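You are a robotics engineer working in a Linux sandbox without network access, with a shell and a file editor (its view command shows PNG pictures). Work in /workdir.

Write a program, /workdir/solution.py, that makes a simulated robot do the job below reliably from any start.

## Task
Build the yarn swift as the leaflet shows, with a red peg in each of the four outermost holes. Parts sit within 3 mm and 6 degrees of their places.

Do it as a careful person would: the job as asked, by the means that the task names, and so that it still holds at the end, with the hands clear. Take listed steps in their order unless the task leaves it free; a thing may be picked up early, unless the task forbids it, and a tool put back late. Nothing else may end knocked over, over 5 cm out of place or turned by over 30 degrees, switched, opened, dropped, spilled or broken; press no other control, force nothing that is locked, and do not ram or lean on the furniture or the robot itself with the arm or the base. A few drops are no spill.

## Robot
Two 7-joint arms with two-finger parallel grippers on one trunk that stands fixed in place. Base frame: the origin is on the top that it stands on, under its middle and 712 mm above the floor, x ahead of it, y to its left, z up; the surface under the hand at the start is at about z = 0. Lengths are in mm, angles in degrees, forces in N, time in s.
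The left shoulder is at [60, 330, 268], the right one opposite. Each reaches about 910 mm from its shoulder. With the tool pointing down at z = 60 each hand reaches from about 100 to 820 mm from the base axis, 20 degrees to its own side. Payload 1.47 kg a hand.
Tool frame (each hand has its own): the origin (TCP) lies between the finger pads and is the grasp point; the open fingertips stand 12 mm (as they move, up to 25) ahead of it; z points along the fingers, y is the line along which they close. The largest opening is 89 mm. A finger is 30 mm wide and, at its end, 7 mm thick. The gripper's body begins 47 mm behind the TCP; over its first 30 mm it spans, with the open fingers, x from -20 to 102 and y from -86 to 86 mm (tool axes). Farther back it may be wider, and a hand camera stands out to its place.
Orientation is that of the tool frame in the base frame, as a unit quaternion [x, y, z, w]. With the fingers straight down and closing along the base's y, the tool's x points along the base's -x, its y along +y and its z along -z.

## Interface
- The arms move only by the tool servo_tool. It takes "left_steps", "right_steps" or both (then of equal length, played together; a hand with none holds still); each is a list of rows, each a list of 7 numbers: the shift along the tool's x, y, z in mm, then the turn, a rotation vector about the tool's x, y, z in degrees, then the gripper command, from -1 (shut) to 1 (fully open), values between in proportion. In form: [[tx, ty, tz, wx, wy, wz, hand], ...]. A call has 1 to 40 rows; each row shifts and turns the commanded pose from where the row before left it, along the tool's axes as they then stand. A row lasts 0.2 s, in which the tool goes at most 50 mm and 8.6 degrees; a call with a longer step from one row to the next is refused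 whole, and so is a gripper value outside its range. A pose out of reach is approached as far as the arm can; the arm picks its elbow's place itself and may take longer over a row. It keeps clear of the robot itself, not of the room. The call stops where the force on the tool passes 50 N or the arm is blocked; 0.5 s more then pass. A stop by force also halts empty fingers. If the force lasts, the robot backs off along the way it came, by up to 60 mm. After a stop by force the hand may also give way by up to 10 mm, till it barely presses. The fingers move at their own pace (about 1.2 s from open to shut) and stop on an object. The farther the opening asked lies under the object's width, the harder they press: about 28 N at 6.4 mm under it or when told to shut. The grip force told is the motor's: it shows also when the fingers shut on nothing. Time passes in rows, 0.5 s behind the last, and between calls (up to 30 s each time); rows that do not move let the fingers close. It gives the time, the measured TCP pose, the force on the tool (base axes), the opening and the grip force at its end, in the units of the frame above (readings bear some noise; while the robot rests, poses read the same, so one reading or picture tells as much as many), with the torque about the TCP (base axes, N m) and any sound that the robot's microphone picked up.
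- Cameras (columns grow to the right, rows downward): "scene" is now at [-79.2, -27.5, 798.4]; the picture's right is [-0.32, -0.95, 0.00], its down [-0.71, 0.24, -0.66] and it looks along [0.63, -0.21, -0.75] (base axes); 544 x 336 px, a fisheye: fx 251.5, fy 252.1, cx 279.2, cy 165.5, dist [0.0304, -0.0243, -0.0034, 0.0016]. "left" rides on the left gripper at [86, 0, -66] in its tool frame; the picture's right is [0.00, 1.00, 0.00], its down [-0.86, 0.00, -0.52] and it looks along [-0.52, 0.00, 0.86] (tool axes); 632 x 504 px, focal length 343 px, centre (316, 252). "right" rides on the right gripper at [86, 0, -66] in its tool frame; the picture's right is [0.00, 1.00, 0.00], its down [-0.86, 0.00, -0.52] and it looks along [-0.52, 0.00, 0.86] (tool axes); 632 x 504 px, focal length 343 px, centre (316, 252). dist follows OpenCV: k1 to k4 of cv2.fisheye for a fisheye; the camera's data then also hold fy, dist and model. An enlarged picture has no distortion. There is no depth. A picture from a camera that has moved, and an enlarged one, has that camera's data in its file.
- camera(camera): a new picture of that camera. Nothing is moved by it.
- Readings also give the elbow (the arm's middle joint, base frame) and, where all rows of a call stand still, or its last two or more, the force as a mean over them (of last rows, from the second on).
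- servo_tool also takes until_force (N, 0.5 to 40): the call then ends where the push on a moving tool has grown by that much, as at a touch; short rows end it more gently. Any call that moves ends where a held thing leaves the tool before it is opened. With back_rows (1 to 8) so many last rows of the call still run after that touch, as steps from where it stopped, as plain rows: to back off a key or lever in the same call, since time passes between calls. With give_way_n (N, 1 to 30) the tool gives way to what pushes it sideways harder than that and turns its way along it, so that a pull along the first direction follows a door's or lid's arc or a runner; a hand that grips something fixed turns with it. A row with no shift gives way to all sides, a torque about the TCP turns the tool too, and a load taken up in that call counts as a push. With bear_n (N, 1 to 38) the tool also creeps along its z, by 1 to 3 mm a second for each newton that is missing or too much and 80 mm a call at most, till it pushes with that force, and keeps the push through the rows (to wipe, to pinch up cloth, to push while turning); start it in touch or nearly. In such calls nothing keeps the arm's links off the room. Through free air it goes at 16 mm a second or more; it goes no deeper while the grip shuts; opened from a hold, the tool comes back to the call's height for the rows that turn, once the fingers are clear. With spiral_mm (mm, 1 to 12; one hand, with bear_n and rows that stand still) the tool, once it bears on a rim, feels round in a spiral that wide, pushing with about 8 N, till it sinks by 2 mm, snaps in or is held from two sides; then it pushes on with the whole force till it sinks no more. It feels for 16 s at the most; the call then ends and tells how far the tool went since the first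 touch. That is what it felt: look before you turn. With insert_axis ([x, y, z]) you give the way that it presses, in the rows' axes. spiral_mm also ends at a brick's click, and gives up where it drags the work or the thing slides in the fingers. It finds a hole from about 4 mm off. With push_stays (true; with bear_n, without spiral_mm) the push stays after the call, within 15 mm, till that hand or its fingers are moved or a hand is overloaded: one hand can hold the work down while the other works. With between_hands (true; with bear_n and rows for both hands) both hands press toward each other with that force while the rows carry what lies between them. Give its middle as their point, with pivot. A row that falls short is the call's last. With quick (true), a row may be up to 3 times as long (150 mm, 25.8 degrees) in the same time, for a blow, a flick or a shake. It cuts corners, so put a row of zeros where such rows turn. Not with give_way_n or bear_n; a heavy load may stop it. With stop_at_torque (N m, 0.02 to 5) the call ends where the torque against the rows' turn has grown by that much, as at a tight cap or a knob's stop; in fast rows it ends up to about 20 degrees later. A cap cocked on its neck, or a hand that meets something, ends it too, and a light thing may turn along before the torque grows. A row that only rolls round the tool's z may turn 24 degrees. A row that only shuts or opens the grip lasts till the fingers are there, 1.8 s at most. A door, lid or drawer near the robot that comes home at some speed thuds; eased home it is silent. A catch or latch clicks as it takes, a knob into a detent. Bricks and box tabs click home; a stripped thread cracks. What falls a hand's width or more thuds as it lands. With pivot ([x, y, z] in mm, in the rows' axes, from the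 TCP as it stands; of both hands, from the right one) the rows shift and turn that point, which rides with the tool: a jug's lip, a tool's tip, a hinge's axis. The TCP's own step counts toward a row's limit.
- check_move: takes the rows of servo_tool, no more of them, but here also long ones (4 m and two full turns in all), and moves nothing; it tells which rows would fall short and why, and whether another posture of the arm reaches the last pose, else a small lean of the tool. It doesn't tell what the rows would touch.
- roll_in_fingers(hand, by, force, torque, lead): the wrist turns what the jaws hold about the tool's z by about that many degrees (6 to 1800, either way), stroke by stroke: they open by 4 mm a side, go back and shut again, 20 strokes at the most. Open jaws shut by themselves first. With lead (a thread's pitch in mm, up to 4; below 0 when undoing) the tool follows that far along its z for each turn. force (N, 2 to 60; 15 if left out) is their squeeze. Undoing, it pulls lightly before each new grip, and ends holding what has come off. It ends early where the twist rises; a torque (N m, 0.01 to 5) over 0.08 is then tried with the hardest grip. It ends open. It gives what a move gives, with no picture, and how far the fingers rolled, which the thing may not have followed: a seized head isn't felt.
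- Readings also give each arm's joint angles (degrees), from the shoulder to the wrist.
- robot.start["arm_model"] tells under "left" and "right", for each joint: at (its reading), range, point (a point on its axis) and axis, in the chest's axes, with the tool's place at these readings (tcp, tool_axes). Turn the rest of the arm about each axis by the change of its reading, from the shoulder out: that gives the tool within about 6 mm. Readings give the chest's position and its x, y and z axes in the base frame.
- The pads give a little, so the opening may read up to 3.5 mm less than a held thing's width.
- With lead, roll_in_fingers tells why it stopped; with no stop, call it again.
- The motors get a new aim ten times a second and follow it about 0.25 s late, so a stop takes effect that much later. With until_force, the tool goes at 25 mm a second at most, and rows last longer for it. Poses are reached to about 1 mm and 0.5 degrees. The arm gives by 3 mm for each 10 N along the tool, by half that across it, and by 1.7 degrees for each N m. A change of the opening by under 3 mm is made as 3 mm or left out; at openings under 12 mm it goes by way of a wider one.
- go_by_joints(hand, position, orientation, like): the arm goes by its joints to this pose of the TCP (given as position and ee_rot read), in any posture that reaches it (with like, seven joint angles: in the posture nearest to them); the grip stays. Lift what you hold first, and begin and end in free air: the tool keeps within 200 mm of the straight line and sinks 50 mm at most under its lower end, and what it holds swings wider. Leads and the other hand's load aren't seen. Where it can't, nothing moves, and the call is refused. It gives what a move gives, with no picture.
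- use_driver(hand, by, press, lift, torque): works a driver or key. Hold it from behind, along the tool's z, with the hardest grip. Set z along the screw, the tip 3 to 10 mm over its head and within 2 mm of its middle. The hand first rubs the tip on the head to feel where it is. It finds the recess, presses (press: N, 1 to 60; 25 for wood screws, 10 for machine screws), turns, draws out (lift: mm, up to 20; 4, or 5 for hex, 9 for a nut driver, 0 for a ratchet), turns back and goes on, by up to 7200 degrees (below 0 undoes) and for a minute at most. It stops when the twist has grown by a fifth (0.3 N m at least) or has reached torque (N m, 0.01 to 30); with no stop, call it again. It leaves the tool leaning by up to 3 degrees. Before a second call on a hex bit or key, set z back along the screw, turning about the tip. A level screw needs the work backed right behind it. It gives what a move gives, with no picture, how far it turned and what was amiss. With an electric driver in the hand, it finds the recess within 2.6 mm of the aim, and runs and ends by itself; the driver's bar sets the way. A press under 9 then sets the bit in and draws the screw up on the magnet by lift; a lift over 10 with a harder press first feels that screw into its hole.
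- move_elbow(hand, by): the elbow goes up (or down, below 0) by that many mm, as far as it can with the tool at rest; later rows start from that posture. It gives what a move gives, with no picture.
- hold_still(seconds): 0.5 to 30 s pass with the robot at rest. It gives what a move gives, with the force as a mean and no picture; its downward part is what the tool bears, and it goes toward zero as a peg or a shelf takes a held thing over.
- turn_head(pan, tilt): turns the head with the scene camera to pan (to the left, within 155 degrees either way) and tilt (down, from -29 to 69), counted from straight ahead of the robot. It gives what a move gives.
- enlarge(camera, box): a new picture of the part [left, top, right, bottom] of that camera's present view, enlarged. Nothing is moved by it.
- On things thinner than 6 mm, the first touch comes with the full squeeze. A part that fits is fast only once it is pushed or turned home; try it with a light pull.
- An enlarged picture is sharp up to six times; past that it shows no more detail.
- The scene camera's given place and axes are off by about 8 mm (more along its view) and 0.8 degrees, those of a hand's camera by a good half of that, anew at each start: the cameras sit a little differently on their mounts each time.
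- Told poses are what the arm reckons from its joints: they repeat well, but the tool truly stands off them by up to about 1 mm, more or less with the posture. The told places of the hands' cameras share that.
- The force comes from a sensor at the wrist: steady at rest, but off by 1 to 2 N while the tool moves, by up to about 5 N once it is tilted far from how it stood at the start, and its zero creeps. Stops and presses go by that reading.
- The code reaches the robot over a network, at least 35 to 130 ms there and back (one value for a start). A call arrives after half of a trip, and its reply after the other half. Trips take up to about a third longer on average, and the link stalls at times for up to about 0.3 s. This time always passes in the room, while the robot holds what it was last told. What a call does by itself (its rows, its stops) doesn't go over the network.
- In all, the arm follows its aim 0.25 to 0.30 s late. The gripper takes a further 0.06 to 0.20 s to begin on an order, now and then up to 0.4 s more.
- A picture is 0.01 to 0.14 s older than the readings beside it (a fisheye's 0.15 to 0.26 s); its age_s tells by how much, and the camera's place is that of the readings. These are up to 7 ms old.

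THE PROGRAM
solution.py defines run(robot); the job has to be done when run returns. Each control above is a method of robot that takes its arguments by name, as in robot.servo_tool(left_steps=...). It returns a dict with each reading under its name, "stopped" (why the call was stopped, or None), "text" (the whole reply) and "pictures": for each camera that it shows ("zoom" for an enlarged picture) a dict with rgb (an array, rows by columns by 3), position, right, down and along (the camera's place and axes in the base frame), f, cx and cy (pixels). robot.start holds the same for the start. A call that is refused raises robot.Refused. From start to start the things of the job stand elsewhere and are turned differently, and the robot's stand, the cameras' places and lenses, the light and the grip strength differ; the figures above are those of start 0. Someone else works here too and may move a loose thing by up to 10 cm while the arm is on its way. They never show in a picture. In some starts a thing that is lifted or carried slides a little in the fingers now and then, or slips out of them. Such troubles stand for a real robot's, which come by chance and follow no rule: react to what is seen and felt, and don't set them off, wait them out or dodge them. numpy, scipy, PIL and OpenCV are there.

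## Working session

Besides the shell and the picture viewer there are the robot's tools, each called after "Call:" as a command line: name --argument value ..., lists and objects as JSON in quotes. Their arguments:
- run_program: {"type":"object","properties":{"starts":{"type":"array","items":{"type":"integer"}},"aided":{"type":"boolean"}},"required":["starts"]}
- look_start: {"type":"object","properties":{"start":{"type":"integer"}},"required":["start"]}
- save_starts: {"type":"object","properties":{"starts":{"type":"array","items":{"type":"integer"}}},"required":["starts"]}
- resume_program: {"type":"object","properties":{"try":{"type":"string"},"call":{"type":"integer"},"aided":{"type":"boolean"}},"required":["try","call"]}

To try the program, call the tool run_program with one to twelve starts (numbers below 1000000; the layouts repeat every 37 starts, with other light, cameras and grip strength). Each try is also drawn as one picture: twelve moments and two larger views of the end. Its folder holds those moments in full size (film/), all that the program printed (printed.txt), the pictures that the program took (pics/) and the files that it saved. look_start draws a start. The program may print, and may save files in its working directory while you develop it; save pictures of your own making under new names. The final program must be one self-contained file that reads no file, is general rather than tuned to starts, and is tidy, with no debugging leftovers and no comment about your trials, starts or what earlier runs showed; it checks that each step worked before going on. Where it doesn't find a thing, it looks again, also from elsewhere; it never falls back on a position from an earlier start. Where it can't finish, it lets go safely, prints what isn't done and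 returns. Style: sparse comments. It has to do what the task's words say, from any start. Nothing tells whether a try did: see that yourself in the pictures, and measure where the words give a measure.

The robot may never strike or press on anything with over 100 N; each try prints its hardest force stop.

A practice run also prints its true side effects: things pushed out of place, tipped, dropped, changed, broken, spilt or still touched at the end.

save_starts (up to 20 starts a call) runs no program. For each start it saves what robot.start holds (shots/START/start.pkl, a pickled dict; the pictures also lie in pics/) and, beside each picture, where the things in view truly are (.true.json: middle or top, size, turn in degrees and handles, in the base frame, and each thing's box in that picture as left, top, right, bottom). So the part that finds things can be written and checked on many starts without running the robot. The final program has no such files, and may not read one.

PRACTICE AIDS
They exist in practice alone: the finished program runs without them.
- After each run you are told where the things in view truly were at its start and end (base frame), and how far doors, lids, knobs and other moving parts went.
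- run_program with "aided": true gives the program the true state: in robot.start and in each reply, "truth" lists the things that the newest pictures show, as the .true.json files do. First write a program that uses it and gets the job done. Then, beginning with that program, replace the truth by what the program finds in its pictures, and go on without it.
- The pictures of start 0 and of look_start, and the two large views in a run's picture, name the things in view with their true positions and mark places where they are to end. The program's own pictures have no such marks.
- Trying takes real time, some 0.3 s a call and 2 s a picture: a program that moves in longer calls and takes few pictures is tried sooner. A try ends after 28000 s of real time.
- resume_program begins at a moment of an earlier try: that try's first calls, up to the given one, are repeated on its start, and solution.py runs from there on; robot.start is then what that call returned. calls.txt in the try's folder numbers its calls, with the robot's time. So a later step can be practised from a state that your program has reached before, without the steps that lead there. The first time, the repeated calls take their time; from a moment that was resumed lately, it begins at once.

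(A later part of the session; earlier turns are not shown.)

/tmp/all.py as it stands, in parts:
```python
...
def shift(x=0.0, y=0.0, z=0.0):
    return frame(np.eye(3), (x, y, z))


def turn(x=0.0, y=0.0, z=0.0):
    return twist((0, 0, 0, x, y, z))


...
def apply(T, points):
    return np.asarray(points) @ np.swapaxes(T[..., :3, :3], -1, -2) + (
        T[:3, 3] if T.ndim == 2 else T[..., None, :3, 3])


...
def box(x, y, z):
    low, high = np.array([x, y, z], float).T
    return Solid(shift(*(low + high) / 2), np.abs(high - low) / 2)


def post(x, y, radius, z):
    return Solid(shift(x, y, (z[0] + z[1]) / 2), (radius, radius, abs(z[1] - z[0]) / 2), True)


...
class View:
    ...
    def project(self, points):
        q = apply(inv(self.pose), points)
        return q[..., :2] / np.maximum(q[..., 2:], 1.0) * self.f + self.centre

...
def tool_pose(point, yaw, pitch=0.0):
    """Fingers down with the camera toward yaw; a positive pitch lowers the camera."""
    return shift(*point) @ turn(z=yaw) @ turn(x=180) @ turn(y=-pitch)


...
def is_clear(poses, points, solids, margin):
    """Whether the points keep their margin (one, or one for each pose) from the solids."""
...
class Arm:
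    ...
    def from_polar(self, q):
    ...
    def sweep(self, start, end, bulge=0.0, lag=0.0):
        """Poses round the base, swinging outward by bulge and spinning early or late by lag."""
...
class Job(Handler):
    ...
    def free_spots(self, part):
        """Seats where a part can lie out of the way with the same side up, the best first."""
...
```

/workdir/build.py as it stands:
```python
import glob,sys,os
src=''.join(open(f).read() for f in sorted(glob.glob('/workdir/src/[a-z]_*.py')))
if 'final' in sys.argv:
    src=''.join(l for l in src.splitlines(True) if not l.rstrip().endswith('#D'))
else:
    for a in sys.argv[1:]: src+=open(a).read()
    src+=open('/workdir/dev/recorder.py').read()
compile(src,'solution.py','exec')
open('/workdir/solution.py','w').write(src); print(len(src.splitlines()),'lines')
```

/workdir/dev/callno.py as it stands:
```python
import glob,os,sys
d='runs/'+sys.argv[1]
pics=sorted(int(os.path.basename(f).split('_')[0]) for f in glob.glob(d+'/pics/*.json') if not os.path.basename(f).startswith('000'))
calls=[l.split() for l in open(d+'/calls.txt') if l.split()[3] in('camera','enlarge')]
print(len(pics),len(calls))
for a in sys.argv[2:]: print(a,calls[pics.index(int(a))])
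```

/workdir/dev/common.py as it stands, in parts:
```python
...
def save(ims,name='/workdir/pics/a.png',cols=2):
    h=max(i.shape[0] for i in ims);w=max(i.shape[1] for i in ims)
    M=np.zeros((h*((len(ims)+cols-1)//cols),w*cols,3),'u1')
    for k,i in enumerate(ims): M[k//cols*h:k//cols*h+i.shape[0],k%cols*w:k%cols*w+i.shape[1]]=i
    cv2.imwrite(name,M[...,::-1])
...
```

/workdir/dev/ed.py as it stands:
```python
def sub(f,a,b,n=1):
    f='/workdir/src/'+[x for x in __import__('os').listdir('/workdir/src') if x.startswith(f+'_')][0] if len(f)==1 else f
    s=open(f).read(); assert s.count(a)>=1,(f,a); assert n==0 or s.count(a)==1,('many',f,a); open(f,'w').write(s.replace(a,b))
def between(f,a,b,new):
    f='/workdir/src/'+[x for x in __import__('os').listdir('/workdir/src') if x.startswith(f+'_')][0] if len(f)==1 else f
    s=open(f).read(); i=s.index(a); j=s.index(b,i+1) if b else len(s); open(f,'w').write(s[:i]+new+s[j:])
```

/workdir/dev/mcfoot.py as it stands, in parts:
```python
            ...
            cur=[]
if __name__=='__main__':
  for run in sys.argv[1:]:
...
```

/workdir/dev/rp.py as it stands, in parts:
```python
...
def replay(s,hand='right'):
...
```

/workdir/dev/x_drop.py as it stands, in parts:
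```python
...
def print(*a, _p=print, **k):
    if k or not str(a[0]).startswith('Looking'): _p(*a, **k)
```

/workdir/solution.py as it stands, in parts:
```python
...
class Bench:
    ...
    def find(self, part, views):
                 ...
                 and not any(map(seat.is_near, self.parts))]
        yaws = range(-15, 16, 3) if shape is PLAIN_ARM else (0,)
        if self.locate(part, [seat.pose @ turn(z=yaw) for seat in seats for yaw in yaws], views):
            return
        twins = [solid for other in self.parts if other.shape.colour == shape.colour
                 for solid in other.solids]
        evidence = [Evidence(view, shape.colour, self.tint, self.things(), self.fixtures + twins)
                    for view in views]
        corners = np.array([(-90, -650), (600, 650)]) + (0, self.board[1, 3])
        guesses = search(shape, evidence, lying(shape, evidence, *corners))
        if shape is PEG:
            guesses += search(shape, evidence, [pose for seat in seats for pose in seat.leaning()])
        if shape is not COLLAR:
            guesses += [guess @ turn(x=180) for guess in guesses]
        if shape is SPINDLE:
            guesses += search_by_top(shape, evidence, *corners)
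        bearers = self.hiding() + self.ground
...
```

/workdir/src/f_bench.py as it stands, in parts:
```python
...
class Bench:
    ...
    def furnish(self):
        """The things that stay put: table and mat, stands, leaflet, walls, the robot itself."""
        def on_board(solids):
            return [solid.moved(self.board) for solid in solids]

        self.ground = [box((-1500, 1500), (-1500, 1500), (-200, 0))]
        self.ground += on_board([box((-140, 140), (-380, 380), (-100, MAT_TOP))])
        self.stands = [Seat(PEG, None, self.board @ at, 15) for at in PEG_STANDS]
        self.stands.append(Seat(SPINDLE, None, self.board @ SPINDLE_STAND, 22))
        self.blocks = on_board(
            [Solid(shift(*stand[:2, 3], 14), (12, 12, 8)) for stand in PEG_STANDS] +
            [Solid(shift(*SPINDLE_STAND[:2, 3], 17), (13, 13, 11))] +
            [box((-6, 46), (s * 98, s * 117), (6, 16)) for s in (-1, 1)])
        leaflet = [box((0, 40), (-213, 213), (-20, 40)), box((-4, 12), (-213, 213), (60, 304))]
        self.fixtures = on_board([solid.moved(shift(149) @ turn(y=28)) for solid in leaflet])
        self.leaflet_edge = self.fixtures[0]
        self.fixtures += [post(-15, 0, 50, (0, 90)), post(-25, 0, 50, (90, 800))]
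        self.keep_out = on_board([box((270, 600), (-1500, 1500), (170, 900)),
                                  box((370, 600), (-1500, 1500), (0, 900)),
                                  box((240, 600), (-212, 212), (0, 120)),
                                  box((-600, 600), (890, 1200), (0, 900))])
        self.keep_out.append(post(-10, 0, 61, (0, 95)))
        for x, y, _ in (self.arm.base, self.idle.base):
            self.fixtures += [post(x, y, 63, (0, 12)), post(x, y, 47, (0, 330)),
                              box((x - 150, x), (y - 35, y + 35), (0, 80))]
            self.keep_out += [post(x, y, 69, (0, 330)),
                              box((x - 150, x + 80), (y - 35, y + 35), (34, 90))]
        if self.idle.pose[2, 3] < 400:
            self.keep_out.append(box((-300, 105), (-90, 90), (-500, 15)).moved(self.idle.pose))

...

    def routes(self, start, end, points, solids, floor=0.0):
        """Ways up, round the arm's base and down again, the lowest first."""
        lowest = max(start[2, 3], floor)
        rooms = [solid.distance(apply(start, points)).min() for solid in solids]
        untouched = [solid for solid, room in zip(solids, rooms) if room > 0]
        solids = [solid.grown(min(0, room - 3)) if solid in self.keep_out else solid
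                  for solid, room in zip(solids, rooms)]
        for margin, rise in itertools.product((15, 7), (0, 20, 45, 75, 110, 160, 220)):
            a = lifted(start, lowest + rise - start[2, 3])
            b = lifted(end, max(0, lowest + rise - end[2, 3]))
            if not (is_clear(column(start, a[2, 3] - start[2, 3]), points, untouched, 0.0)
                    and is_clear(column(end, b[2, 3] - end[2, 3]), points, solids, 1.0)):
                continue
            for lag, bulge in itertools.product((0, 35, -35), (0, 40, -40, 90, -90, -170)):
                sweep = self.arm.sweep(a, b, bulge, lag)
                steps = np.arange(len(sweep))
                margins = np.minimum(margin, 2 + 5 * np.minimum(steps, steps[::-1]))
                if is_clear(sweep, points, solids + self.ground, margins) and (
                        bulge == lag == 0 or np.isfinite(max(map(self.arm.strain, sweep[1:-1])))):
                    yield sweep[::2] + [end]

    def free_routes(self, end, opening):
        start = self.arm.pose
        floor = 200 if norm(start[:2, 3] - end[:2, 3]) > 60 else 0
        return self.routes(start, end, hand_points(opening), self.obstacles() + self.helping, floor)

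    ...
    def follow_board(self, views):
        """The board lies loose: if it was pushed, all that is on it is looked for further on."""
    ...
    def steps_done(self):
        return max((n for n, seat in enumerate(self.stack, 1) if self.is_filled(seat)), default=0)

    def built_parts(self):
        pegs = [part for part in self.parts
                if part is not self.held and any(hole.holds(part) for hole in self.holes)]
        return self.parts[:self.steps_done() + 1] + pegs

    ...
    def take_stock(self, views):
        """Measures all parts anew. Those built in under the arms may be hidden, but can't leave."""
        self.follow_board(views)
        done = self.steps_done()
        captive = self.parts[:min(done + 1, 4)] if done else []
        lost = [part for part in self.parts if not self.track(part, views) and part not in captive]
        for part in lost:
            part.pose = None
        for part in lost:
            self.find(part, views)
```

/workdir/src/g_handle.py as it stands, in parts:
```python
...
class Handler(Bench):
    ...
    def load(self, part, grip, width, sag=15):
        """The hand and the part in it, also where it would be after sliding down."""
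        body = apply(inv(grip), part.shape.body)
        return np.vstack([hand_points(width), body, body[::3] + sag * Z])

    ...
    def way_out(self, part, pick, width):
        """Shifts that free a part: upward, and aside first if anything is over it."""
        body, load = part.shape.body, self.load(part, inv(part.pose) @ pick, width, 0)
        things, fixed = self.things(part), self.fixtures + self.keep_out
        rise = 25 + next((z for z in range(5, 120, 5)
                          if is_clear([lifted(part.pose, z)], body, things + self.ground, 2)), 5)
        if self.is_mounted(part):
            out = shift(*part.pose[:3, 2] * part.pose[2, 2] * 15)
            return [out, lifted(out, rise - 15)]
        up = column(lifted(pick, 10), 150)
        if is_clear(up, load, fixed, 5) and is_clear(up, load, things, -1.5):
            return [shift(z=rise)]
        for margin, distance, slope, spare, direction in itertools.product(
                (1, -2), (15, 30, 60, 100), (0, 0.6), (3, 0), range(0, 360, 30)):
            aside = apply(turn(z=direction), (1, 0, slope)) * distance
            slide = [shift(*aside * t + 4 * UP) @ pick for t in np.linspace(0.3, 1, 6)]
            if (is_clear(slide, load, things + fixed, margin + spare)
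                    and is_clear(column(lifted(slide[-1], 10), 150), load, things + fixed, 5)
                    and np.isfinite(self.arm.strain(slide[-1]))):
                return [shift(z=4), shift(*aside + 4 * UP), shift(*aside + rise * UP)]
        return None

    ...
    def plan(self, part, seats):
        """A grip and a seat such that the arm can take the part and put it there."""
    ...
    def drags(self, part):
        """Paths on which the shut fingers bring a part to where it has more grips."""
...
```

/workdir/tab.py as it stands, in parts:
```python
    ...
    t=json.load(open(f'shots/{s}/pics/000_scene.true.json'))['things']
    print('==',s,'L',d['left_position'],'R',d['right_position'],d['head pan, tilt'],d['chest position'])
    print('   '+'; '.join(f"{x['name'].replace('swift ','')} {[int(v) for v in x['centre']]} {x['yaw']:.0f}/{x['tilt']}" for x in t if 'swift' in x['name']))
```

View /workdir/pics/a.png

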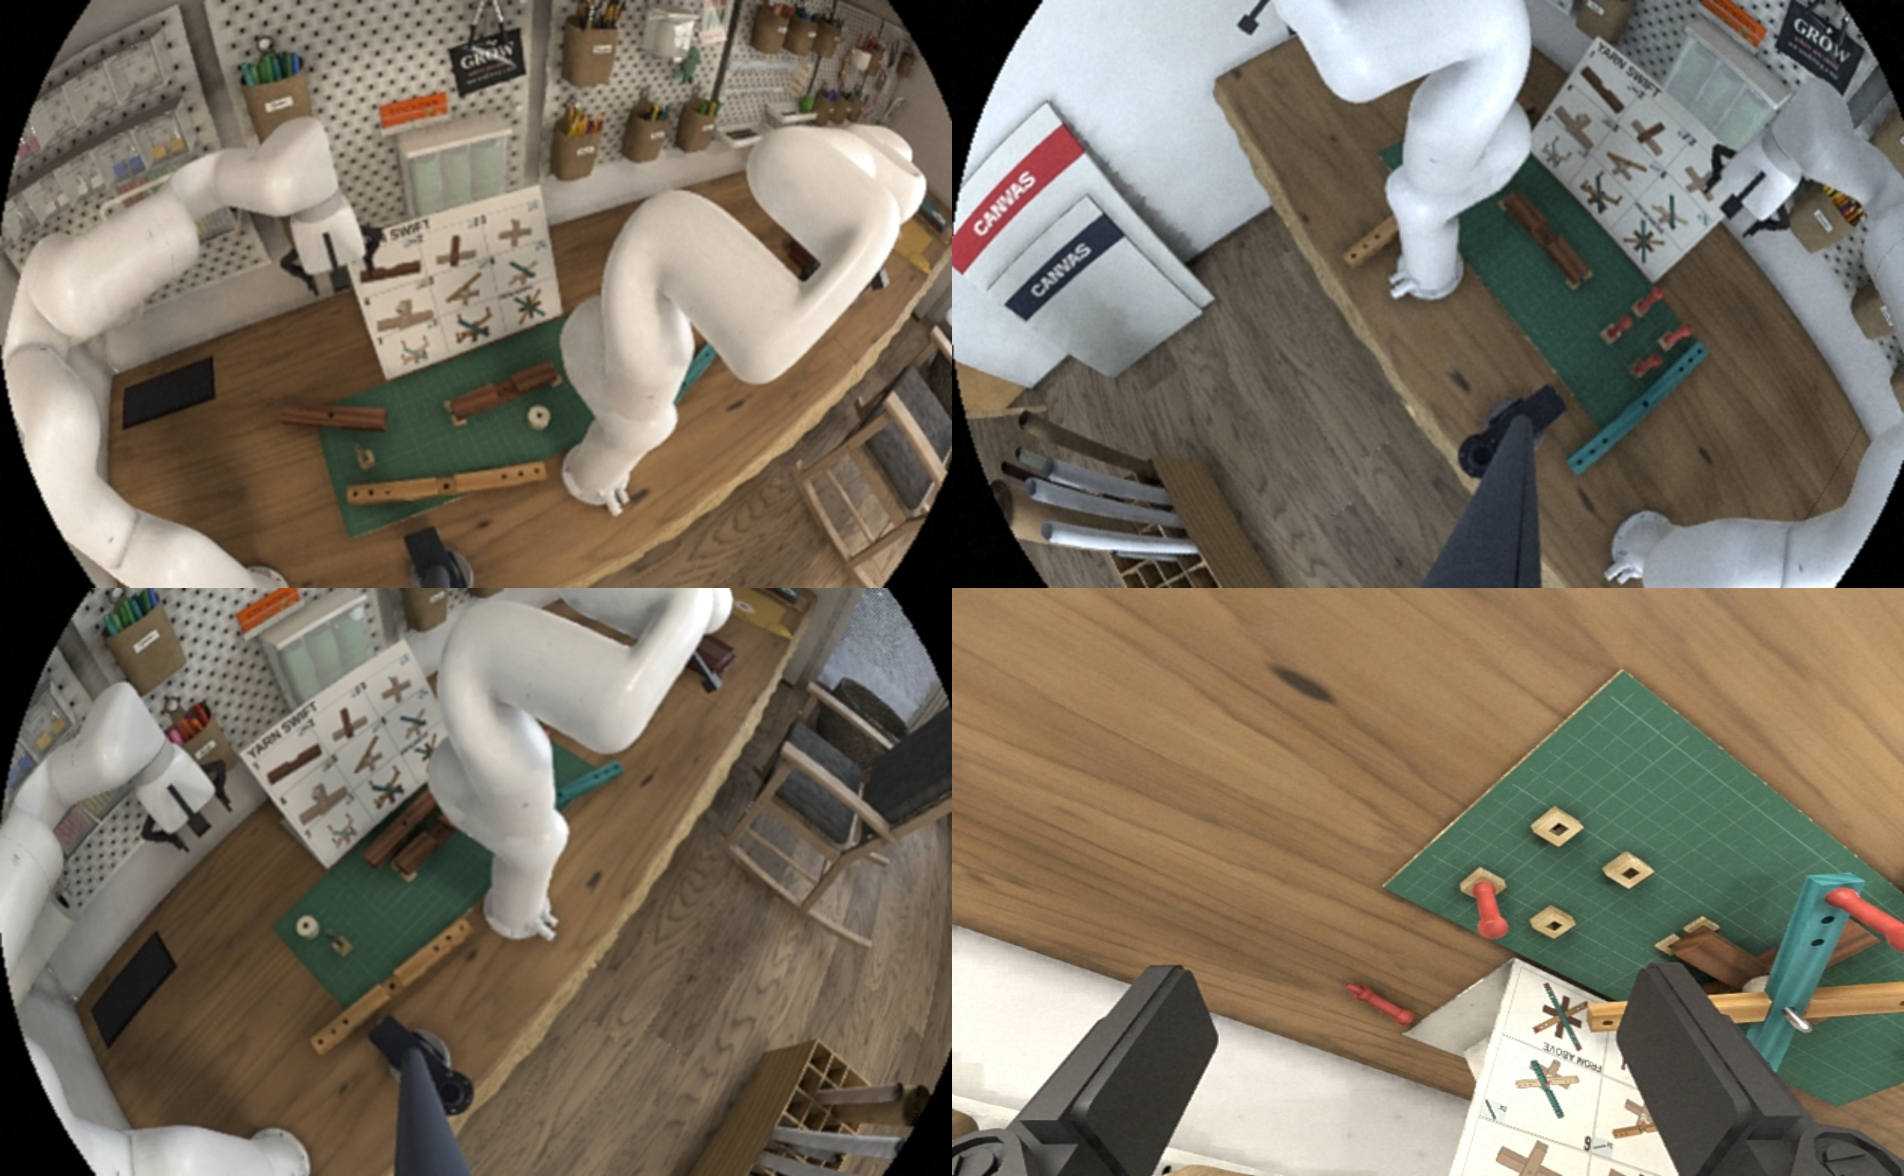

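```bash
cd /workdir && f=$(find shots/1 -name '*scene*.true.json'); head -c 600 $f; echo; python - <<'E'
import json,glob,collections,numpy as np
A=collections.defaultdict(list)
def key(t,*w): return next(t[k] for k in t if any(x in k for x in w))
for s in glob.glob('shots/*'):
    T=[]
    for f in glob.glob(s+'/**/*.true.json',recursive=True):
        t=json.load(open(f)); T+=t if isinstance(t,list) else t.get('things',t)
    b=[t for t in T if 'leaflet' in t['name']]
    if not b: continue
    yb=key(b[0],'mid','cent','top','pos')[1]
    for t in T:
        if 'swift' in t['name'] and 'leaflet' not in t['name']: continue
        try: m=key(t,'mid','cent','top','pos'); A[(t['name'],round((m[1]-yb)/120)*120)].append((m[0],m[1]-yb,m[2],*key(t,'size'),key(t,'turn','yaw')))
        except Exception as e: pass
for k,v in sorted(A.items(),key=lambda kv:kv[0][1]):
    v=np.array(v,float); print(k[0],len(v),*np.median(v,0).round().astype(int))
E
```

```text
{"time_s": 0.0, "things": [{"name": "swift cross foot", "centre": [364.0, 90.0, 18.0], "size": [220.0, 40.0, 24.0], "yaw": -114.0, "tilt": 0, "foot_top_z": [6.0, 30.0], "box": [159, 230, 222, 247]}, {"name": "swift spindle", "centre": [255.0, 50.0, 50.0], "size": [12.0, 12.0, 88.0], "yaw": -90.0, "tilt": 0, "foot_top_z": [6.0, 94.0], "box": [202, 253, 212, 263]}, {"name": "swift collar", "centre": [204.0, -283.0, 17.0], "size": [40.0, 40.0, 22.0], "yaw": -179.0, "tilt": 0, "foot_top_z": [6.0, 28.0], "box": [302, 232, 314, 246]}, {"name": "plain swift arm", "centre": [152.0, -70.0, 15.0], "size
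twine roll 165 624 17 246 60 57 76 -90
yarn swift leaflet 51 510 0 133 420 193 265 -90
big clear tub 36 624 -47 296 204 85 183 -90
big tub lid 3 623 -47 394 208 87 13 -90
jute pouch 51 635 257 310 98 72 182 -90
felt pen 24 612 232 298 12 11 150 -22
sealed crayon case 30 625 487 422 183 24 168 -90
paper towel roll 3 590 783 302 100 95 274 90
```

```bash
cd /workdir && cat > dev/cover.py <<'E'
exec(open('/workdir/dev/rp.py').read())
def note(*a): pass
j,V=replay('164')
for part,seat in zip(j.parts[1:6],j.stack): part.pose=seat.pose
for part,seat in zip(j.parts[6:8],j.holes[2:]): part.pose=seat.pose
j.parts[8].pose=j.stands[3].pose
def setpose(a,P):
    a.readings[a.name+'_position']=P[:3,3]; a.readings[a.name+'_ee_rot']=Rotation.from_matrix(P[:3,:3]).as_quat()
setpose(j.arm,tool_pose((380,-600,330),0)); j.parked=j.idle.from_polar((8,300,330,0,0,0)); setpose(j.idle,j.parked); j.furnish()
peg=j.parts[9]
def test(x,y,yaw):
    peg.pose=j.board@shift(x-265,y,10.6)@turn(z=yaw)@turn(y=90)
    if j.plan(peg,j.free_spots(peg)): return 'P'
    for path in itertools.islice(j.drags(peg),10):
        if next(j.free_routes(path[0],0),None): return 'd'
    return '.'
if __name__=='__main__':
    for y in map(int,sys.argv[1:]):
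        t=time.time()
        print(y,*['%d:'%x+''.join(test(x,y,yaw) for yaw in (0,45,78,135,180,270)) for x in (470,515,560,605,640)],'%.0fs'%(time.time()-t),flush=True)
E
export OMP_NUM_THREADS=1 OPENBLAS_NUM_THREADS=1; python -c "
exec(open('/workdir/dev/rp.py').read()); replay('164')"; (timeout 500 python dev/cover.py -273 > /tmp/c1.txt 2>&1 &); timeout 500 python dev/cover.py -400; sleep 20; cat /tmp/c1.txt
```

```text
cal [ 1.48 -0.21  1.61 -0.41  0.35  0.25 -4.37 -2.81  0.    0.    0.    1.04] [ 265.5  -350.87    0.      0.      0.      0.04] [0.82 0.78 0.73] [0.94 0.89 0.76] 0.72
-400 470:PPPPPP 515:PPPPPP 560:.P.... 605:...... 640:...... 148s
-273 470:PPPPPP 515:PPPPPP 560:.P.... 605:...... 640:...... 133s
```

```bash
cd /workdir && python - <<'E'
exec(open('dev/ed.py').read())
sub('f','''    def routes(self, start, end, points, solids, floor=0.0):
        """Ways up, round the arm's base and down again, the lowest first."""
        lowest = max(start[2, 3], floor)
''','''    def from_wall(self, pose, points):
        """Level steps from a pose until the points are no longer under what hangs on the wall."""
        overhang = apply(inv(self.board) @ pose, points)[:, 0].max() - WALL_THINGS
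        return [shift(-x) @ pose for x in np.arange(20, overhang + 40, 20) if overhang > 0]

    def routes(self, start, end, points, solids, floor=0.0):
        """Ways up, round the arm's base and down again, the lowest first."""
        way_out, way_in = ([pose] + self.from_wall(pose, points) for pose in (start, end))
        if not all(is_clear([pose], points, solids, 2) for pose in way_out[1:] + way_in[1:]):
            return
        start, end = way_out.pop(), way_in[-1]
        lowest = max(start[2, 3], floor)
''')
sub('f','yield sweep[::2] + [end]','yield way_out[1:] + [start] * bool(way_out) + sweep[::2] + way_in[::-1]')
sub('f','box((270, 600), (-1500, 1500), (170, 900))','box((WALL_THINGS, 600), (-1500, 1500), (170, 900))')
sub('b','JIG = ','WALL_THINGS = 270  # how far beyond the middle of the board they begin\nJIG = ')
sub('g','(1, -2), (15, 30, 60, 100), (0, 0.6)','(1, -2), (15, 30, 60, 100, 150), (0, 0.6)')
E
export OMP_NUM_THREADS=1 OPENBLAS_NUM_THREADS=1; sed -i 's/(470,515,560,605,640)/(540,560,585,605,630)/' dev/cover.py; (timeout 500 python dev/cover.py -273 > /tmp/c1.txt 2>&1 &); timeout 500 python dev/cover.py -400; sleep 20; cat /tmp/c1.txt
```

```text
-400 540:PPPPPP 560:PP..P. 585:...... 605:...... 630:...... 121s
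-273 540:PPP.PP 560:PP..P. 585:...... 605:...... 630:...... 129s
```

```bash
cd /workdir && python - <<'E'
exec(open('dev/ed.py').read())
between('f','''        self.keep_out = on_board([box((WALL_THINGS''','''        self.keep_out.append(post(-10''','''        self.keep_out = on_board([box((WALL_THINGS + 35, 600), (-600, 600), (190, 900)),
                                  box((WALL_THINGS, 600), (600, 1500), (170, 900)),
                                  box((WALL_THINGS, 600), (-1500, -600), (170, 900)),
                                  box((395, 600), (-1500, 1500), (0, 900)),
                                  box((240, 600), (-212, 212), (0, 170)),
                                  box((270, 600), (-212, 212), (170, 270)),
                                  box((-600, 600), (890, 1200), (0, 900))])
''')
E
export OMP_NUM_THREADS=1 OPENBLAS_NUM_THREADS=1; (timeout 500 python dev/cover.py -273 > /tmp/c1.txt 2>&1 &); timeout 500 python dev/cover.py -400; cat > /tmp/a.py <<'E'
exec(open('/workdir/dev/rp.py').read())
j,V=replay('164'); v=V(393); im=cv2.resize(v.rgb,None,fx=2,fy=2,interpolation=cv2.INTER_CUBIC)
for x in (560,600,640,660,680,700):
    for y in range(-1100,-500,20):
        u=v.project(np.array([x,y,0.])); cv2.circle(im,tuple(int(a*2+1) for a in u),2,(0,0,255) if x!=660 else (255,0,255),-1)
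save([im],cols=1)
E
python /tmp/a.py; sleep 10; cat /tmp/c1.txt
```

```text
-400 540:PPPPPP 560:PPPPPP 585:PPPPPP 605:PP..P. 630:...... 103s
```

View /workdir/pics/a.png

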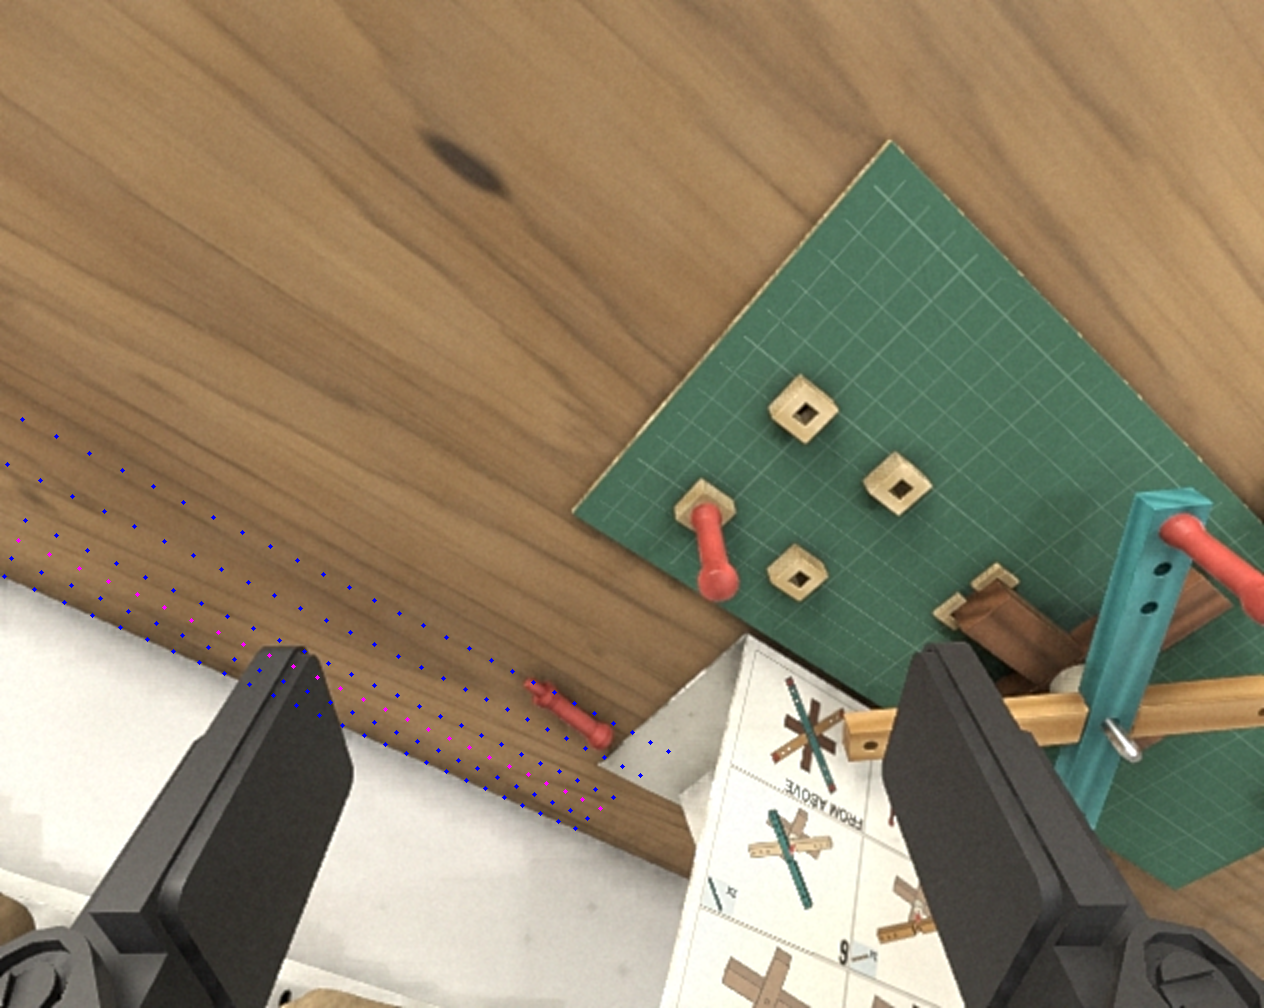

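```bash
cd /workdir && cat /tmp/c1.txt; cat dev/x_under.py; cat gr.sh lg.sh; python - <<'E'
exec(open('dev/ed.py').read())
sub('f','np.array([(-90, -650), (600, 650)])','np.array([(-90, -650), (640, 650)])')
E
python dev/callno.py 093_start164 332; python dev/callno.py 093_start168 138; python build.py dev/x_under.py
```

```text
-273 540:PPPPPP 560:PPPPPP 585:PPP..P 605:PP.... 630:...... 124s


# resume on a built stack: preset its poses
_list_parts = Job.list_parts
def _preset(self):
    _list_parts(self)
    for seat, part in zip(self.stack, self.parts[1:]):
        part.pose = seat.pose
    for seat, part in zip(self.holes, self.parts[6:]):
        part.pose = seat.pose
Job.list_parts = _preset
_calibrate = Job.calibrate
def _lenient(self, views):
    global FAINT
    keep, FAINT = FAINT, 0.2
    try: return _calibrate(self, views)
    finally: FAINT = keep
Job.calibrate = _lenient
grep -E "$2" runs/$1/log.txt | sed 's/the commanded pose.*\(got\|one\)//; s/the force on the tool changed by as much as was asked/touch/; s/.servo_tool stopped in//; s/(right hand)//' | cut -c1-${3:-120}
#!/bin/bash
# compact log view: lg.sh RUN [from-regex] [lines]
sed -n "/${2:-.}/,\$p" runs/$1/log.txt | sed -E -e 's/\.0([], ])/\1/g' -e 's/  +/ /g' -e 's/\[ /[/g' -e 's/ \]/]/g' -e 's/the force on the tool changed by as much as was asked; the commanded pose now lies on the row.s line, as far along as the tool got/TOUCH/' -e 's/stopped in row ([0-9]+) \((left|right) hand\):/r\1/' -e 's/the held thing left the tool;[^[]*/LEFT THE TOOL /' -e 's/, / /g' | cut -c1-${W:-190} | head -${3:-60}
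378 378
332 ['296', '401.2', 's', 'camera']
244 244
138 ['118', '176.2', 's', 'camera']
2128 lines
```

Call:
resume_program --try "093_start164" --call 296 --aided true

```text
start 164: the program ran to its end; ended at 865 s after 311 calls; force stops 0; side effects: none; picture: runs/094_start164/film.png
truly, at the start (base frame, mm): swift cross foot middle [363.0, -15.0, 18.0], turned -91.0 degrees; swift spindle middle [255.0, -50.0, 50.0], turned -90.0 degrees; swift collar middle [305.0, -134.0, 17.0], turned 74.0 degrees; plain swift arm middle [163.0, -112.0, 15.0], turned -89.0 degrees; teal swift arm middle [114.0, -642.0, 14.0], turned 99.0 degrees; swift peg middle [255.0, -580.0, 53.0], turned -90.0 degrees; swift peg middle [255.0, -665.0, 53.0], turned -90.0 degrees; swift peg middle [345.0, -580.0, 53.0], turned -90.0 degrees; swift peg middle [345.0, -665.0, 53.0], turned -90.0 degrees; felt pen middle [612.0, -124.0, 298.0], turned 56.0 degrees; jute pouch middle [635.0, -93.0, 310.0], turned -90.0 degrees; sealed crayon case middle [625.0, 136.0, 422.0], turned -90.0 degrees; twine roll middle [623.0, -333.0, 322.0], turned -90.0 degrees; twine roll middle [623.0, -333.0, 246.0], turned -90.0 degrees; yarn swift leaflet middle [510.0, -350.0, 133.0], turned -90.0 degrees; twine roll middle [623.0, -397.0, 322.0], turned -90.0 degrees
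truly, at the end (base frame, mm): swift cross foot middle [285.0, -350.0, 18.0], turned 180.0 degrees; swift spindle middle [285.0, -350.0, 54.0], turned -148.0 degrees; swift collar middle [285.0, -350.0, 41.0], turned 25.0 degrees; plain swift arm middle [285.0, -351.0, 61.0], turned 134.0 degrees; teal swift arm middle [284.0, -351.0, 61.0], turned -136.0 degrees; swift peg middle [402.0, -236.0, 103.0], turned -16.0 degrees; swift peg middle [400.0, -469.0, 101.0], turned -89.0 degrees; swift peg middle [166.0, -467.0, 99.0], turned -106.0 degrees; swift peg middle [169.0, -233.0, 101.0], turned -1.0 degrees; coloured pencil middle [610.0, -701.0, 308.0], turned -133.0 degrees; coloured pencil middle [610.0, -721.0, 308.0], turned -146.0 degrees; coloured pencil middle [617.0, -671.0, 307.0], turned 117.0 degrees; coloured pencil middle [616.0, -728.0, 307.0], turned -155.0 degrees; paper towel roll middle [590.0, 433.0, 302.0], turned 90.0 degrees; coloured pencil middle [623.0, -714.0, 305.0], turned 143.0 degrees; jute pouch middle [635.0, -692.0, 310.0], turned -90.0 degrees
truly, parts that move: left socket flap turns from 0 (shut) to 95 (open) degrees: -0 at the start, -0 to -0 on the way, -0 at the end
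Looking again: stopped in row 5 (right hand): the held thing left the tool; the commanded pose is now the measured one
The yarn swift is built.
```

```bash
cd /workdir; ./gr.sh 094_start164 "=====|plan|find|TROUBLE|shut|set aside|drag|stopped" 200 | head -50; python build.py
```

```text
[28 435] ===== peg
[91 512] find peg 8 0.73 T [560.0, -623.0, 11.0] -12.0/89 e[ 1.8 -0.  -1.3]
[99 526] ===== peg
[99 526] no plan peg 42 0 0.0
[99 526] no plan peg 42 30 0.0
[99 526] no plan peg 42 3 0.0
[99 526] set aside peg
[100 526] plan peg 10.9 0.0 24 [-30.   0.  30.] [-33.4 584.7  34.2 -65.4  20.5  -7.3] [-58.4 571.1  34.6 -60.9  15.5   2.9] z 64
[110 545] shut 19.5 20.0 [-0.   0.5  0.4 -0.   0.1 -0.1]
[128 562] ===== peg
[128 562] no plan peg 637 0 0.0
[129 562] plan peg 2.3 0.0 24 [ 0.  0. 30.] [-54.1 546.5  26.3 -65.6   0.7   0.3] [ 32.7 233.  245.5  -7.7  -0.    0. ] z 76
[139 579] shut 21.2 21.953846153846154 [-0.5  0.6  0.3  0.2  0.1 -0.1]
[144 582]     row 5 : the held thing left the tool;    [394.7, -716.7, 88.0] [0.0, -0.8, 0.0] 0.0
[144 582] TROUBLE stopped in row 5 : the held thing left the tool; 
[160 602] find peg 8 0.89 T [418.0, -803.0, 11.0] 142.0/89 e[ 0.8 -0.5 -0.6]
[160 602] ===== peg
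[160 602] no plan peg 512 0 0.0
[161 602] plan peg 2.1 0.0 24 [ 0.  0. 30.] [-49.9 587.1  26.8 -78.7   1.7   0.3] [ 33.  221.1 245.5  -8.    1.8  -0.2] z 77
[172 629] shut 21.5 21.953846153846154 [ 0.4  0.1 -0.  -0.  -0.2 -0.1]
[190 666] plan peg 0.1 0.0 24 [ 0.  0. 30.] [ 31.4 280.7 291.  -51.4  -0.    0. ] [-22.1 367.7 133.7 -53.2  -0.    0. ] z 321
[200 678] shut 21.2 22.0 [-0.4  0.2 -0.3  0.   0.   0.1]
[253 789] ===== peg
[254 789] plan peg 1.9 0.0 24 [ 0. -0. 45.] [-49.6 440.2  85.7   4.7  -1.2  15.1] [ 42.4 145.2 134.1   2.4  -0.6  15. ] z 206
[264 801] shut 21.2 22.0 [-0.1 -0.   1.  -0.1  0.   0.1]
2110 lines
```

Call:
resume_program --try "093_start168" --call 118 --aided true

```text
start 168: the program ran to its end; ended at 1215 s after 1241 calls; force stops 0; side effects: none; picture: runs/095_start168/film.png
truly, at the start (base frame, mm): swift cross foot middle [347.0, -87.0, 18.0], turned 91.0 degrees; swift spindle middle [255.0, 0.0, 50.0], turned -90.0 degrees; swift collar middle [349.0, -284.0, 17.0], turned 47.0 degrees; plain swift arm middle [150.0, -105.0, 15.0], turned -90.0 degrees; teal swift arm middle [171.0, -554.0, 15.0], turned -77.0 degrees; swift peg middle [255.0, -530.0, 53.0], turned -90.0 degrees; swift peg middle [255.0, -615.0, 53.0], turned -90.0 degrees; swift peg middle [345.0, -615.0, 53.0], turned -90.0 degrees; jute pouch middle [635.0, -43.0, 310.0], turned -90.0 degrees; sealed crayon case middle [625.0, 186.0, 422.0], turned -90.0 degrees; twine roll middle [623.0, -283.0, 322.0], turned -90.0 degrees; twine roll middle [623.0, -283.0, 246.0], turned -90.0 degrees; twine roll middle [623.0, -347.0, 322.0], turned -90.0 degrees; big clear tub middle [623.0, -347.0, 296.0], turned -90.0 degrees; big tub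 lid middle [623.0, -347.0, 394.0], turned -90.0 degrees; twine roll middle [623.0, -347.0, 246.0], turned -90.0 degrees
truly, at the end (base frame, mm): swift cross foot middle [285.0, -299.0, 18.0], turned 0.0 degrees; swift spindle middle [298.0, -125.0, 12.0], turned -163.0 degrees; swift collar middle [353.0, 115.0, 11.0], turned 90.0 degrees; plain swift arm middle [150.0, -105.0, 15.0], turned -90.0 degrees; teal swift arm middle [171.0, -554.0, 15.0], turned -77.0 degrees; swift peg middle [255.0, -530.0, 53.0], turned -90.0 degrees; swift peg middle [255.0, -615.0, 53.0], turned -90.0 degrees; swift peg middle [345.0, -530.0, 53.0], turned -90.0 degrees; swift peg middle [345.0, -615.0, 53.0], turned -90.0 degrees; felt pen middle [612.0, -74.0, 298.0], turned 56.0 degrees; yarn swift leaflet middle [510.0, -300.0, 133.0], turned -90.0 degrees; felt pen middle [612.0, -45.0, 302.0], turned 50.0 degrees; felt pen middle [612.0, -30.0, 302.0], turned -99.0 degrees; felt pen middle [613.0, -14.0, 298.0], turned -100.0 degrees; jute pouch middle [635.0, -43.0, 310.0], turned -90.0 degrees; swift bottom foot middle [285.0, -300.0, 18.0], turned -90.0 degrees
truly, parts that move: left socket flap turns from 0 (shut) to 95 (open) degrees: -0 at the start, -0 to -0 on the way, -0 at the end
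Looking again: the cross foot lies the other way up
Looking again: the spindle isn't where it was seen
Looking again: the spindle isn't where it was seen
Looking again: the fingers met something above the spindle
Looking again: the spindle isn't where it was seen
Looking again: the spindle isn't where it was seen
Stopped: too many attempts have failed
Not done: spindle, collar, plain arm, teal arm, peg, peg, peg, peg, the last check.
```

```bash
cd /workdir; W=170 ./lg.sh 095_start168 . 60 | grep -v "locate peg"
```

```text
[3 178] head [282. -310. 0.]
[18 194] mat [274.9 -292.2 0. 0. 0. -1.] 0.75630116
[28 212] cal [7.5 4.3 1.2 0.1 -0.1 0.6 -10.2 -8.4 0. 0. 0. 1.] [264.5 -300.5 0. 0. 0. 0.] [0.6 0.7 0.6] [0.7 0.8 0.4] 0.73
[28 212] board 0.61 [-0. -0. 0. 0. 0. -0.]
[28 212] MISS bottom foot [0 1 2 3] 1 0.57 [0.4 0.2 0.4 -0.2 0.1 0.1] T [285 -300 18] -90.0/0 e[-0.2 -0.3 0.4]
[28 212] MISS spindle [0 1 2 3] 1 0.14 [-1.6 -1.1 0.2 1.8 -0.1 0.] T [378 -176 12] -142.0/90 e[-125.4 174.4 38.2]
[28 212] find bottom foot 8 0.80 T [285 -300 18] -90.0/0 e[-0.2 0.2 0.4]
[28 212] locate cross foot [0 1 2 3] 1 0.76 [-0.1 -0.7 -0.2 -0.2 0.1 -0.] T [285 -299 18] 0.0/0 e[-0.2 -1.5 0.2]
[28 212] MISS spindle [0 1 2 3] 2 0.24 [-3. 2.8 0.7 0.5 0.4 0.] T [378 -176 12] -142.0/90 e[-96.1 -120.9 -28.9]
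[28 212] find spindle 12 0.77 T [378 -176 12] -142.0/90 e[-0.4 0.2 0.6]
[36 230] locate spindle [8 10] 2 0.65 [0.4 0.1 0.2 7.8 7.3 179.] T [378 -176 12] -142.0/90 e[0. 0.3 0.8]
[36 230] MISS collar [0 1 2 3] 1 0.05 [0.4 -0.5 -0.1 0. 0. 0.] T [353 115 11] 90.0/0 e[-67.7 -415.3 -15.6]
[36 230] find collar 4 0.97 T [353 115 11] 90.0/0 e[-0.5 0.2 0.]
[36 230] MISS plain arm [0 1 2 3] 11 0.09 [0.3 1.1 0.2 -0.1 0.1 30.4] T [150 -105 15] -90.0/0 e[135.1 -193.6 -39.4]
[36 230] find plain arm 8 0.83 T [150 -105 15] -90.0/0 e[-1.6 -0.3 -1.4]
[36 230] MISS teal arm [0 1 2 3] 1 0.09 [3.7 1.5 -1.9 -0.1 -0.5 1.1] T [171 -554 15] -77.0/0 e[-18.8 450.3 -3.3]
[36 230] find teal arm 8 0.86 T [171 -554 15] -77.0/0 e[0.2 -0.7 0.2]
[36 230] ===== cross foot
[37 230] plan cross foot 1.8 0 24 [0. 0. 55.] [-3.4 225.3 32.7 -86.4 -0.2 0.1] [-3.3 225.3 32.8 -86.6 -0. 0.] z 88
[42 247] locate cross foot [11 12] 1 0.75 [-0.1 1.4 -0.2 -0.3 -0.1 -0.] T [285 -299 18] 0.0/0 e[-0.3 -0. 0.1]
[45 250] locate cross foot [11 12 13 14] 1 0.94 [0. -0. -0.3 0.1 -0. 0.] T [285 -299 18] 0.0/0 e[-0.3 -0.1 -0.2]
[45 250] locate cross foot [12 14] 2 0.95 [0.2 -0.3 -0.8 -0.1 179.8 -2.6] T [285 -299 18] 0.0/0 e[-0.1 -0.4 -1.]
[45 250] TROUBLE the cross foot lies the other way up
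[60 270] board 0.72 [-0. 0.1 0. 0. 0. -0.]
[60 270] locate bottom foot [15 16 17 18] 1 0.84 [-0.1 -0.1 -0.2 -0.1 0. 0.] 
[60 270] locate cross foot [15 16 17 18] 1 0.78 [-0.2 -0.9 1.3 1. 0.2 0.3] T [285 -299 18] 0.0/0 e[-0.3 -1.2 0.3]
[60 270] locate spindle [15 16 17 18] 1 0.77 [-0.1 -0.6 -0.5 -0.2 -0.2 0.7] T [378 -176 12] -142.0/90 e[-0.1 -0.2 0.3]
[60 270] locate collar [15 16 17 18] 1 0.95 [0.1 0.1 0. -0.1 -0.7 0.] T [353 115 11] 90.0/0 e[-0.4 0.4 0.1]
[60 270] locate plain arm [15 16 17 18] 1 0.79 [-0.8 -0.1 -0.9 -0. 0.1 -0.] T [150 -105 15] -90.0/0 e[-2.3 -0.3 -2.3]
[60 270] locate teal arm [15 16 17 18] 1 0.86 [0.6 0.6 0.9 -0.1 -0.1 0.1] T [171 -554 15] -77.0/0 e[0.7 -0.1 1.1]
[60 270] ===== spindle
[60 270] no plan spindle 241 0 0.0
[61 270] plan spindle 6.8 0 12 [0. 0. 30.] [22.7 358.2 34.7 106.2 -0.1 -0.] [33. 233.2 252.4 -8. -3.4 0.5] z 65
[66 282] locate spindle [19 20] 1 0.78 [0.5 -0. -1.3 -0.2 -0.1 -0.6] T [378 -176 12] -142.0/90 e[0.5 -0.2 -1.]
[69 286] locate spindle [19 20 21 22] 1 0.78 [0. -0.1 0.1 0.1 0.1 0.] T [378 -176 12] -142.0/90 e[0.5 -0.4 -0.9]
[69 286] locate spindle [20 22] 2 0.75 [-0.1 0. 0.1 0.1 0.1 -0.] T [378 -176 12] -142.0/90 e[0.5 -0.4 -0.8]
[71 290] shut 11.7 12 [0.4 0.2 -0.2 0.1 -0.1 0.3]
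[74 292] MISS spindle [23 24] 1 0.73 [1.3 -1.8 -4. -2.8 -2.2 0.1] T [378 -176 42] -142.0/90 e[2.1 -2.6 -4.5]
[74 292] locate spindle [23 24] 55 0.82 [1.5 -2.1 -5.3 -4. -3.1 0.2] T [378 -176 42] -142.0/90 e[2.3 -2.9 -5.8]
[78 300] locate spindle [25 26] 1 0.88 [2. 1.2 5.8 1.5 -4.1 0.5] T [276 -193 266] 112.0/95 e[-0.2 -0.3 -0.8]
[87 325] .servo_tool None OUT OF REACH [255.9 -203.7 382.2] [-0.1 0.1 0] 24.0
[87 325] no plan spindle 67 1190 0.0
[87 325] set aside spindle
[88 325] .check right hand would fall short: row 19 20 (row 19: the arm would meet the other arm; short by 153 mm and 0 degrees; no clear posture reaches the las
[90 325] .check right hand would fall short: row 21 22 (row 21: the arm would meet the other arm; short by 155 mm and 0 degrees; no clear posture reaches the las
[92 325] .check right hand would fall short: row 21 22 (row 21: the arm would meet the other arm; short by 155 mm and 0 degrees; no clear posture reaches the las
[94 325] .check right hand would fall short: row 21 22 (row 21: the arm would meet the other arm; short by 155 mm and 0 degrees; no clear posture reaches the las
[96 325] .check right hand would fall short: row 19 20 (row 19: the arm would meet the other arm; short by 148 mm and 0 degrees; no clear posture reaches the las
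[98 325] .check right hand would fall short: row 21 22 (row 21: the arm would meet the other arm; short by 157 mm and 0 degrees; no clear posture reaches the las
[100 325] .check right hand would fall short: row 23 24 (row 23: the arm would meet the other arm; short by 158 mm and 0 degrees; no clear posture reaches the las
[102 325] .check right hand would fall short: row 21 22 (row 21: the arm would meet the other arm; short by 155 mm and 0 degrees; no clear posture reaches the las
[104 325] .check right hand would fall short: row 21 22 (row 21: the arm would meet the other arm; short by 148 mm and 0 degrees; no clear posture reaches the las
```

```bash
cd /workdir && python - <<'E'
exec(open('dev/ed.py').read())
sub('f','''        """Measures all parts anew. Those built in under the arms may be hidden, but can't leave."""
        self.follow_board(views)
        done = self.steps_done()
        captive = self.parts[:min(done + 1, 4)] if done else []
''','''        """Measures all parts anew. Those in the jig and the hub may be hidden, but can't leave."""
        self.follow_board(views)
        captive = self.built_parts()[:min(self.steps_done() + 1, 4)]
''')
sub('f','captive = self.built_parts()[:min','captive = self.parts[:min')
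E
python build.py
```

```text
2109 lines
```

Call:
resume_program --try "093_start168" --call 118 --aided true

```text
start 168: the program ran to its end; ended at 756 s after 392 calls; force stops 0; side effects: none; picture: runs/096_start168/film.png
truly, at the start (base frame, mm): swift cross foot middle [347.0, -87.0, 18.0], turned 91.0 degrees; swift spindle middle [255.0, 0.0, 50.0], turned -90.0 degrees; swift collar middle [349.0, -284.0, 17.0], turned 47.0 degrees; plain swift arm middle [150.0, -105.0, 15.0], turned -90.0 degrees; teal swift arm middle [171.0, -554.0, 15.0], turned -77.0 degrees; swift peg middle [255.0, -530.0, 53.0], turned -90.0 degrees; swift peg middle [255.0, -615.0, 53.0], turned -90.0 degrees; swift peg middle [345.0, -615.0, 53.0], turned -90.0 degrees; jute pouch middle [635.0, -43.0, 310.0], turned -90.0 degrees; sealed crayon case middle [625.0, 186.0, 422.0], turned -90.0 degrees; twine roll middle [623.0, -283.0, 322.0], turned -90.0 degrees; twine roll middle [623.0, -283.0, 246.0], turned -90.0 degrees; twine roll middle [623.0, -347.0, 322.0], turned -90.0 degrees; big clear tub middle [623.0, -347.0, 296.0], turned -90.0 degrees; big tub lid middle [623.0, -347.0, 394.0], turned -90.0 degrees; twine roll middle [623.0, -347.0, 246.0], turned -90.0 degrees
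truly, at the end (base frame, mm): swift cross foot middle [285.0, -300.0, 18.0], turned 0.0 degrees; swift spindle middle [285.0, -300.0, 54.0], turned 124.0 degrees; swift collar middle [285.0, -300.0, 41.0], turned 47.0 degrees; plain swift arm middle [285.0, -300.0, 61.0], turned 135.0 degrees; teal swift arm middle [285.0, -300.0, 61.0], turned 45.0 degrees; swift peg middle [401.0, -184.0, 101.0], turned -5.0 degrees; swift peg middle [402.0, -417.0, 101.0], turned -44.0 degrees; swift peg middle [168.0, -417.0, 101.0], turned -91.0 degrees; swift peg middle [168.0, -183.0, 101.0], turned 15.0 degrees; coloured pencil middle [610.0, -613.0, 308.0], turned -167.0 degrees; coloured pencil middle [610.0, -651.0, 308.0], turned -133.0 degrees; coloured pencil middle [610.0, -671.0, 308.0], turned -146.0 degrees; coloured pencil middle [617.0, -621.0, 307.0], turned 117.0 degrees; coloured pencil middle [616.0, -678.0, 307.0], turned -155.0 degrees; coloured pencil middle [623.0, -664.0, 305.0], turned 143.0 degrees; paper towel roll middle [590.0, 483.0, 302.0], turned 90.0 degrees
truly, parts that move: left socket flap turns from 0 (shut) to 95 (open) degrees: -0 at the start, -0 to -0 on the way, -0 at the end
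Looking again: there is no way for the teal arm
The yarn swift is built.
```

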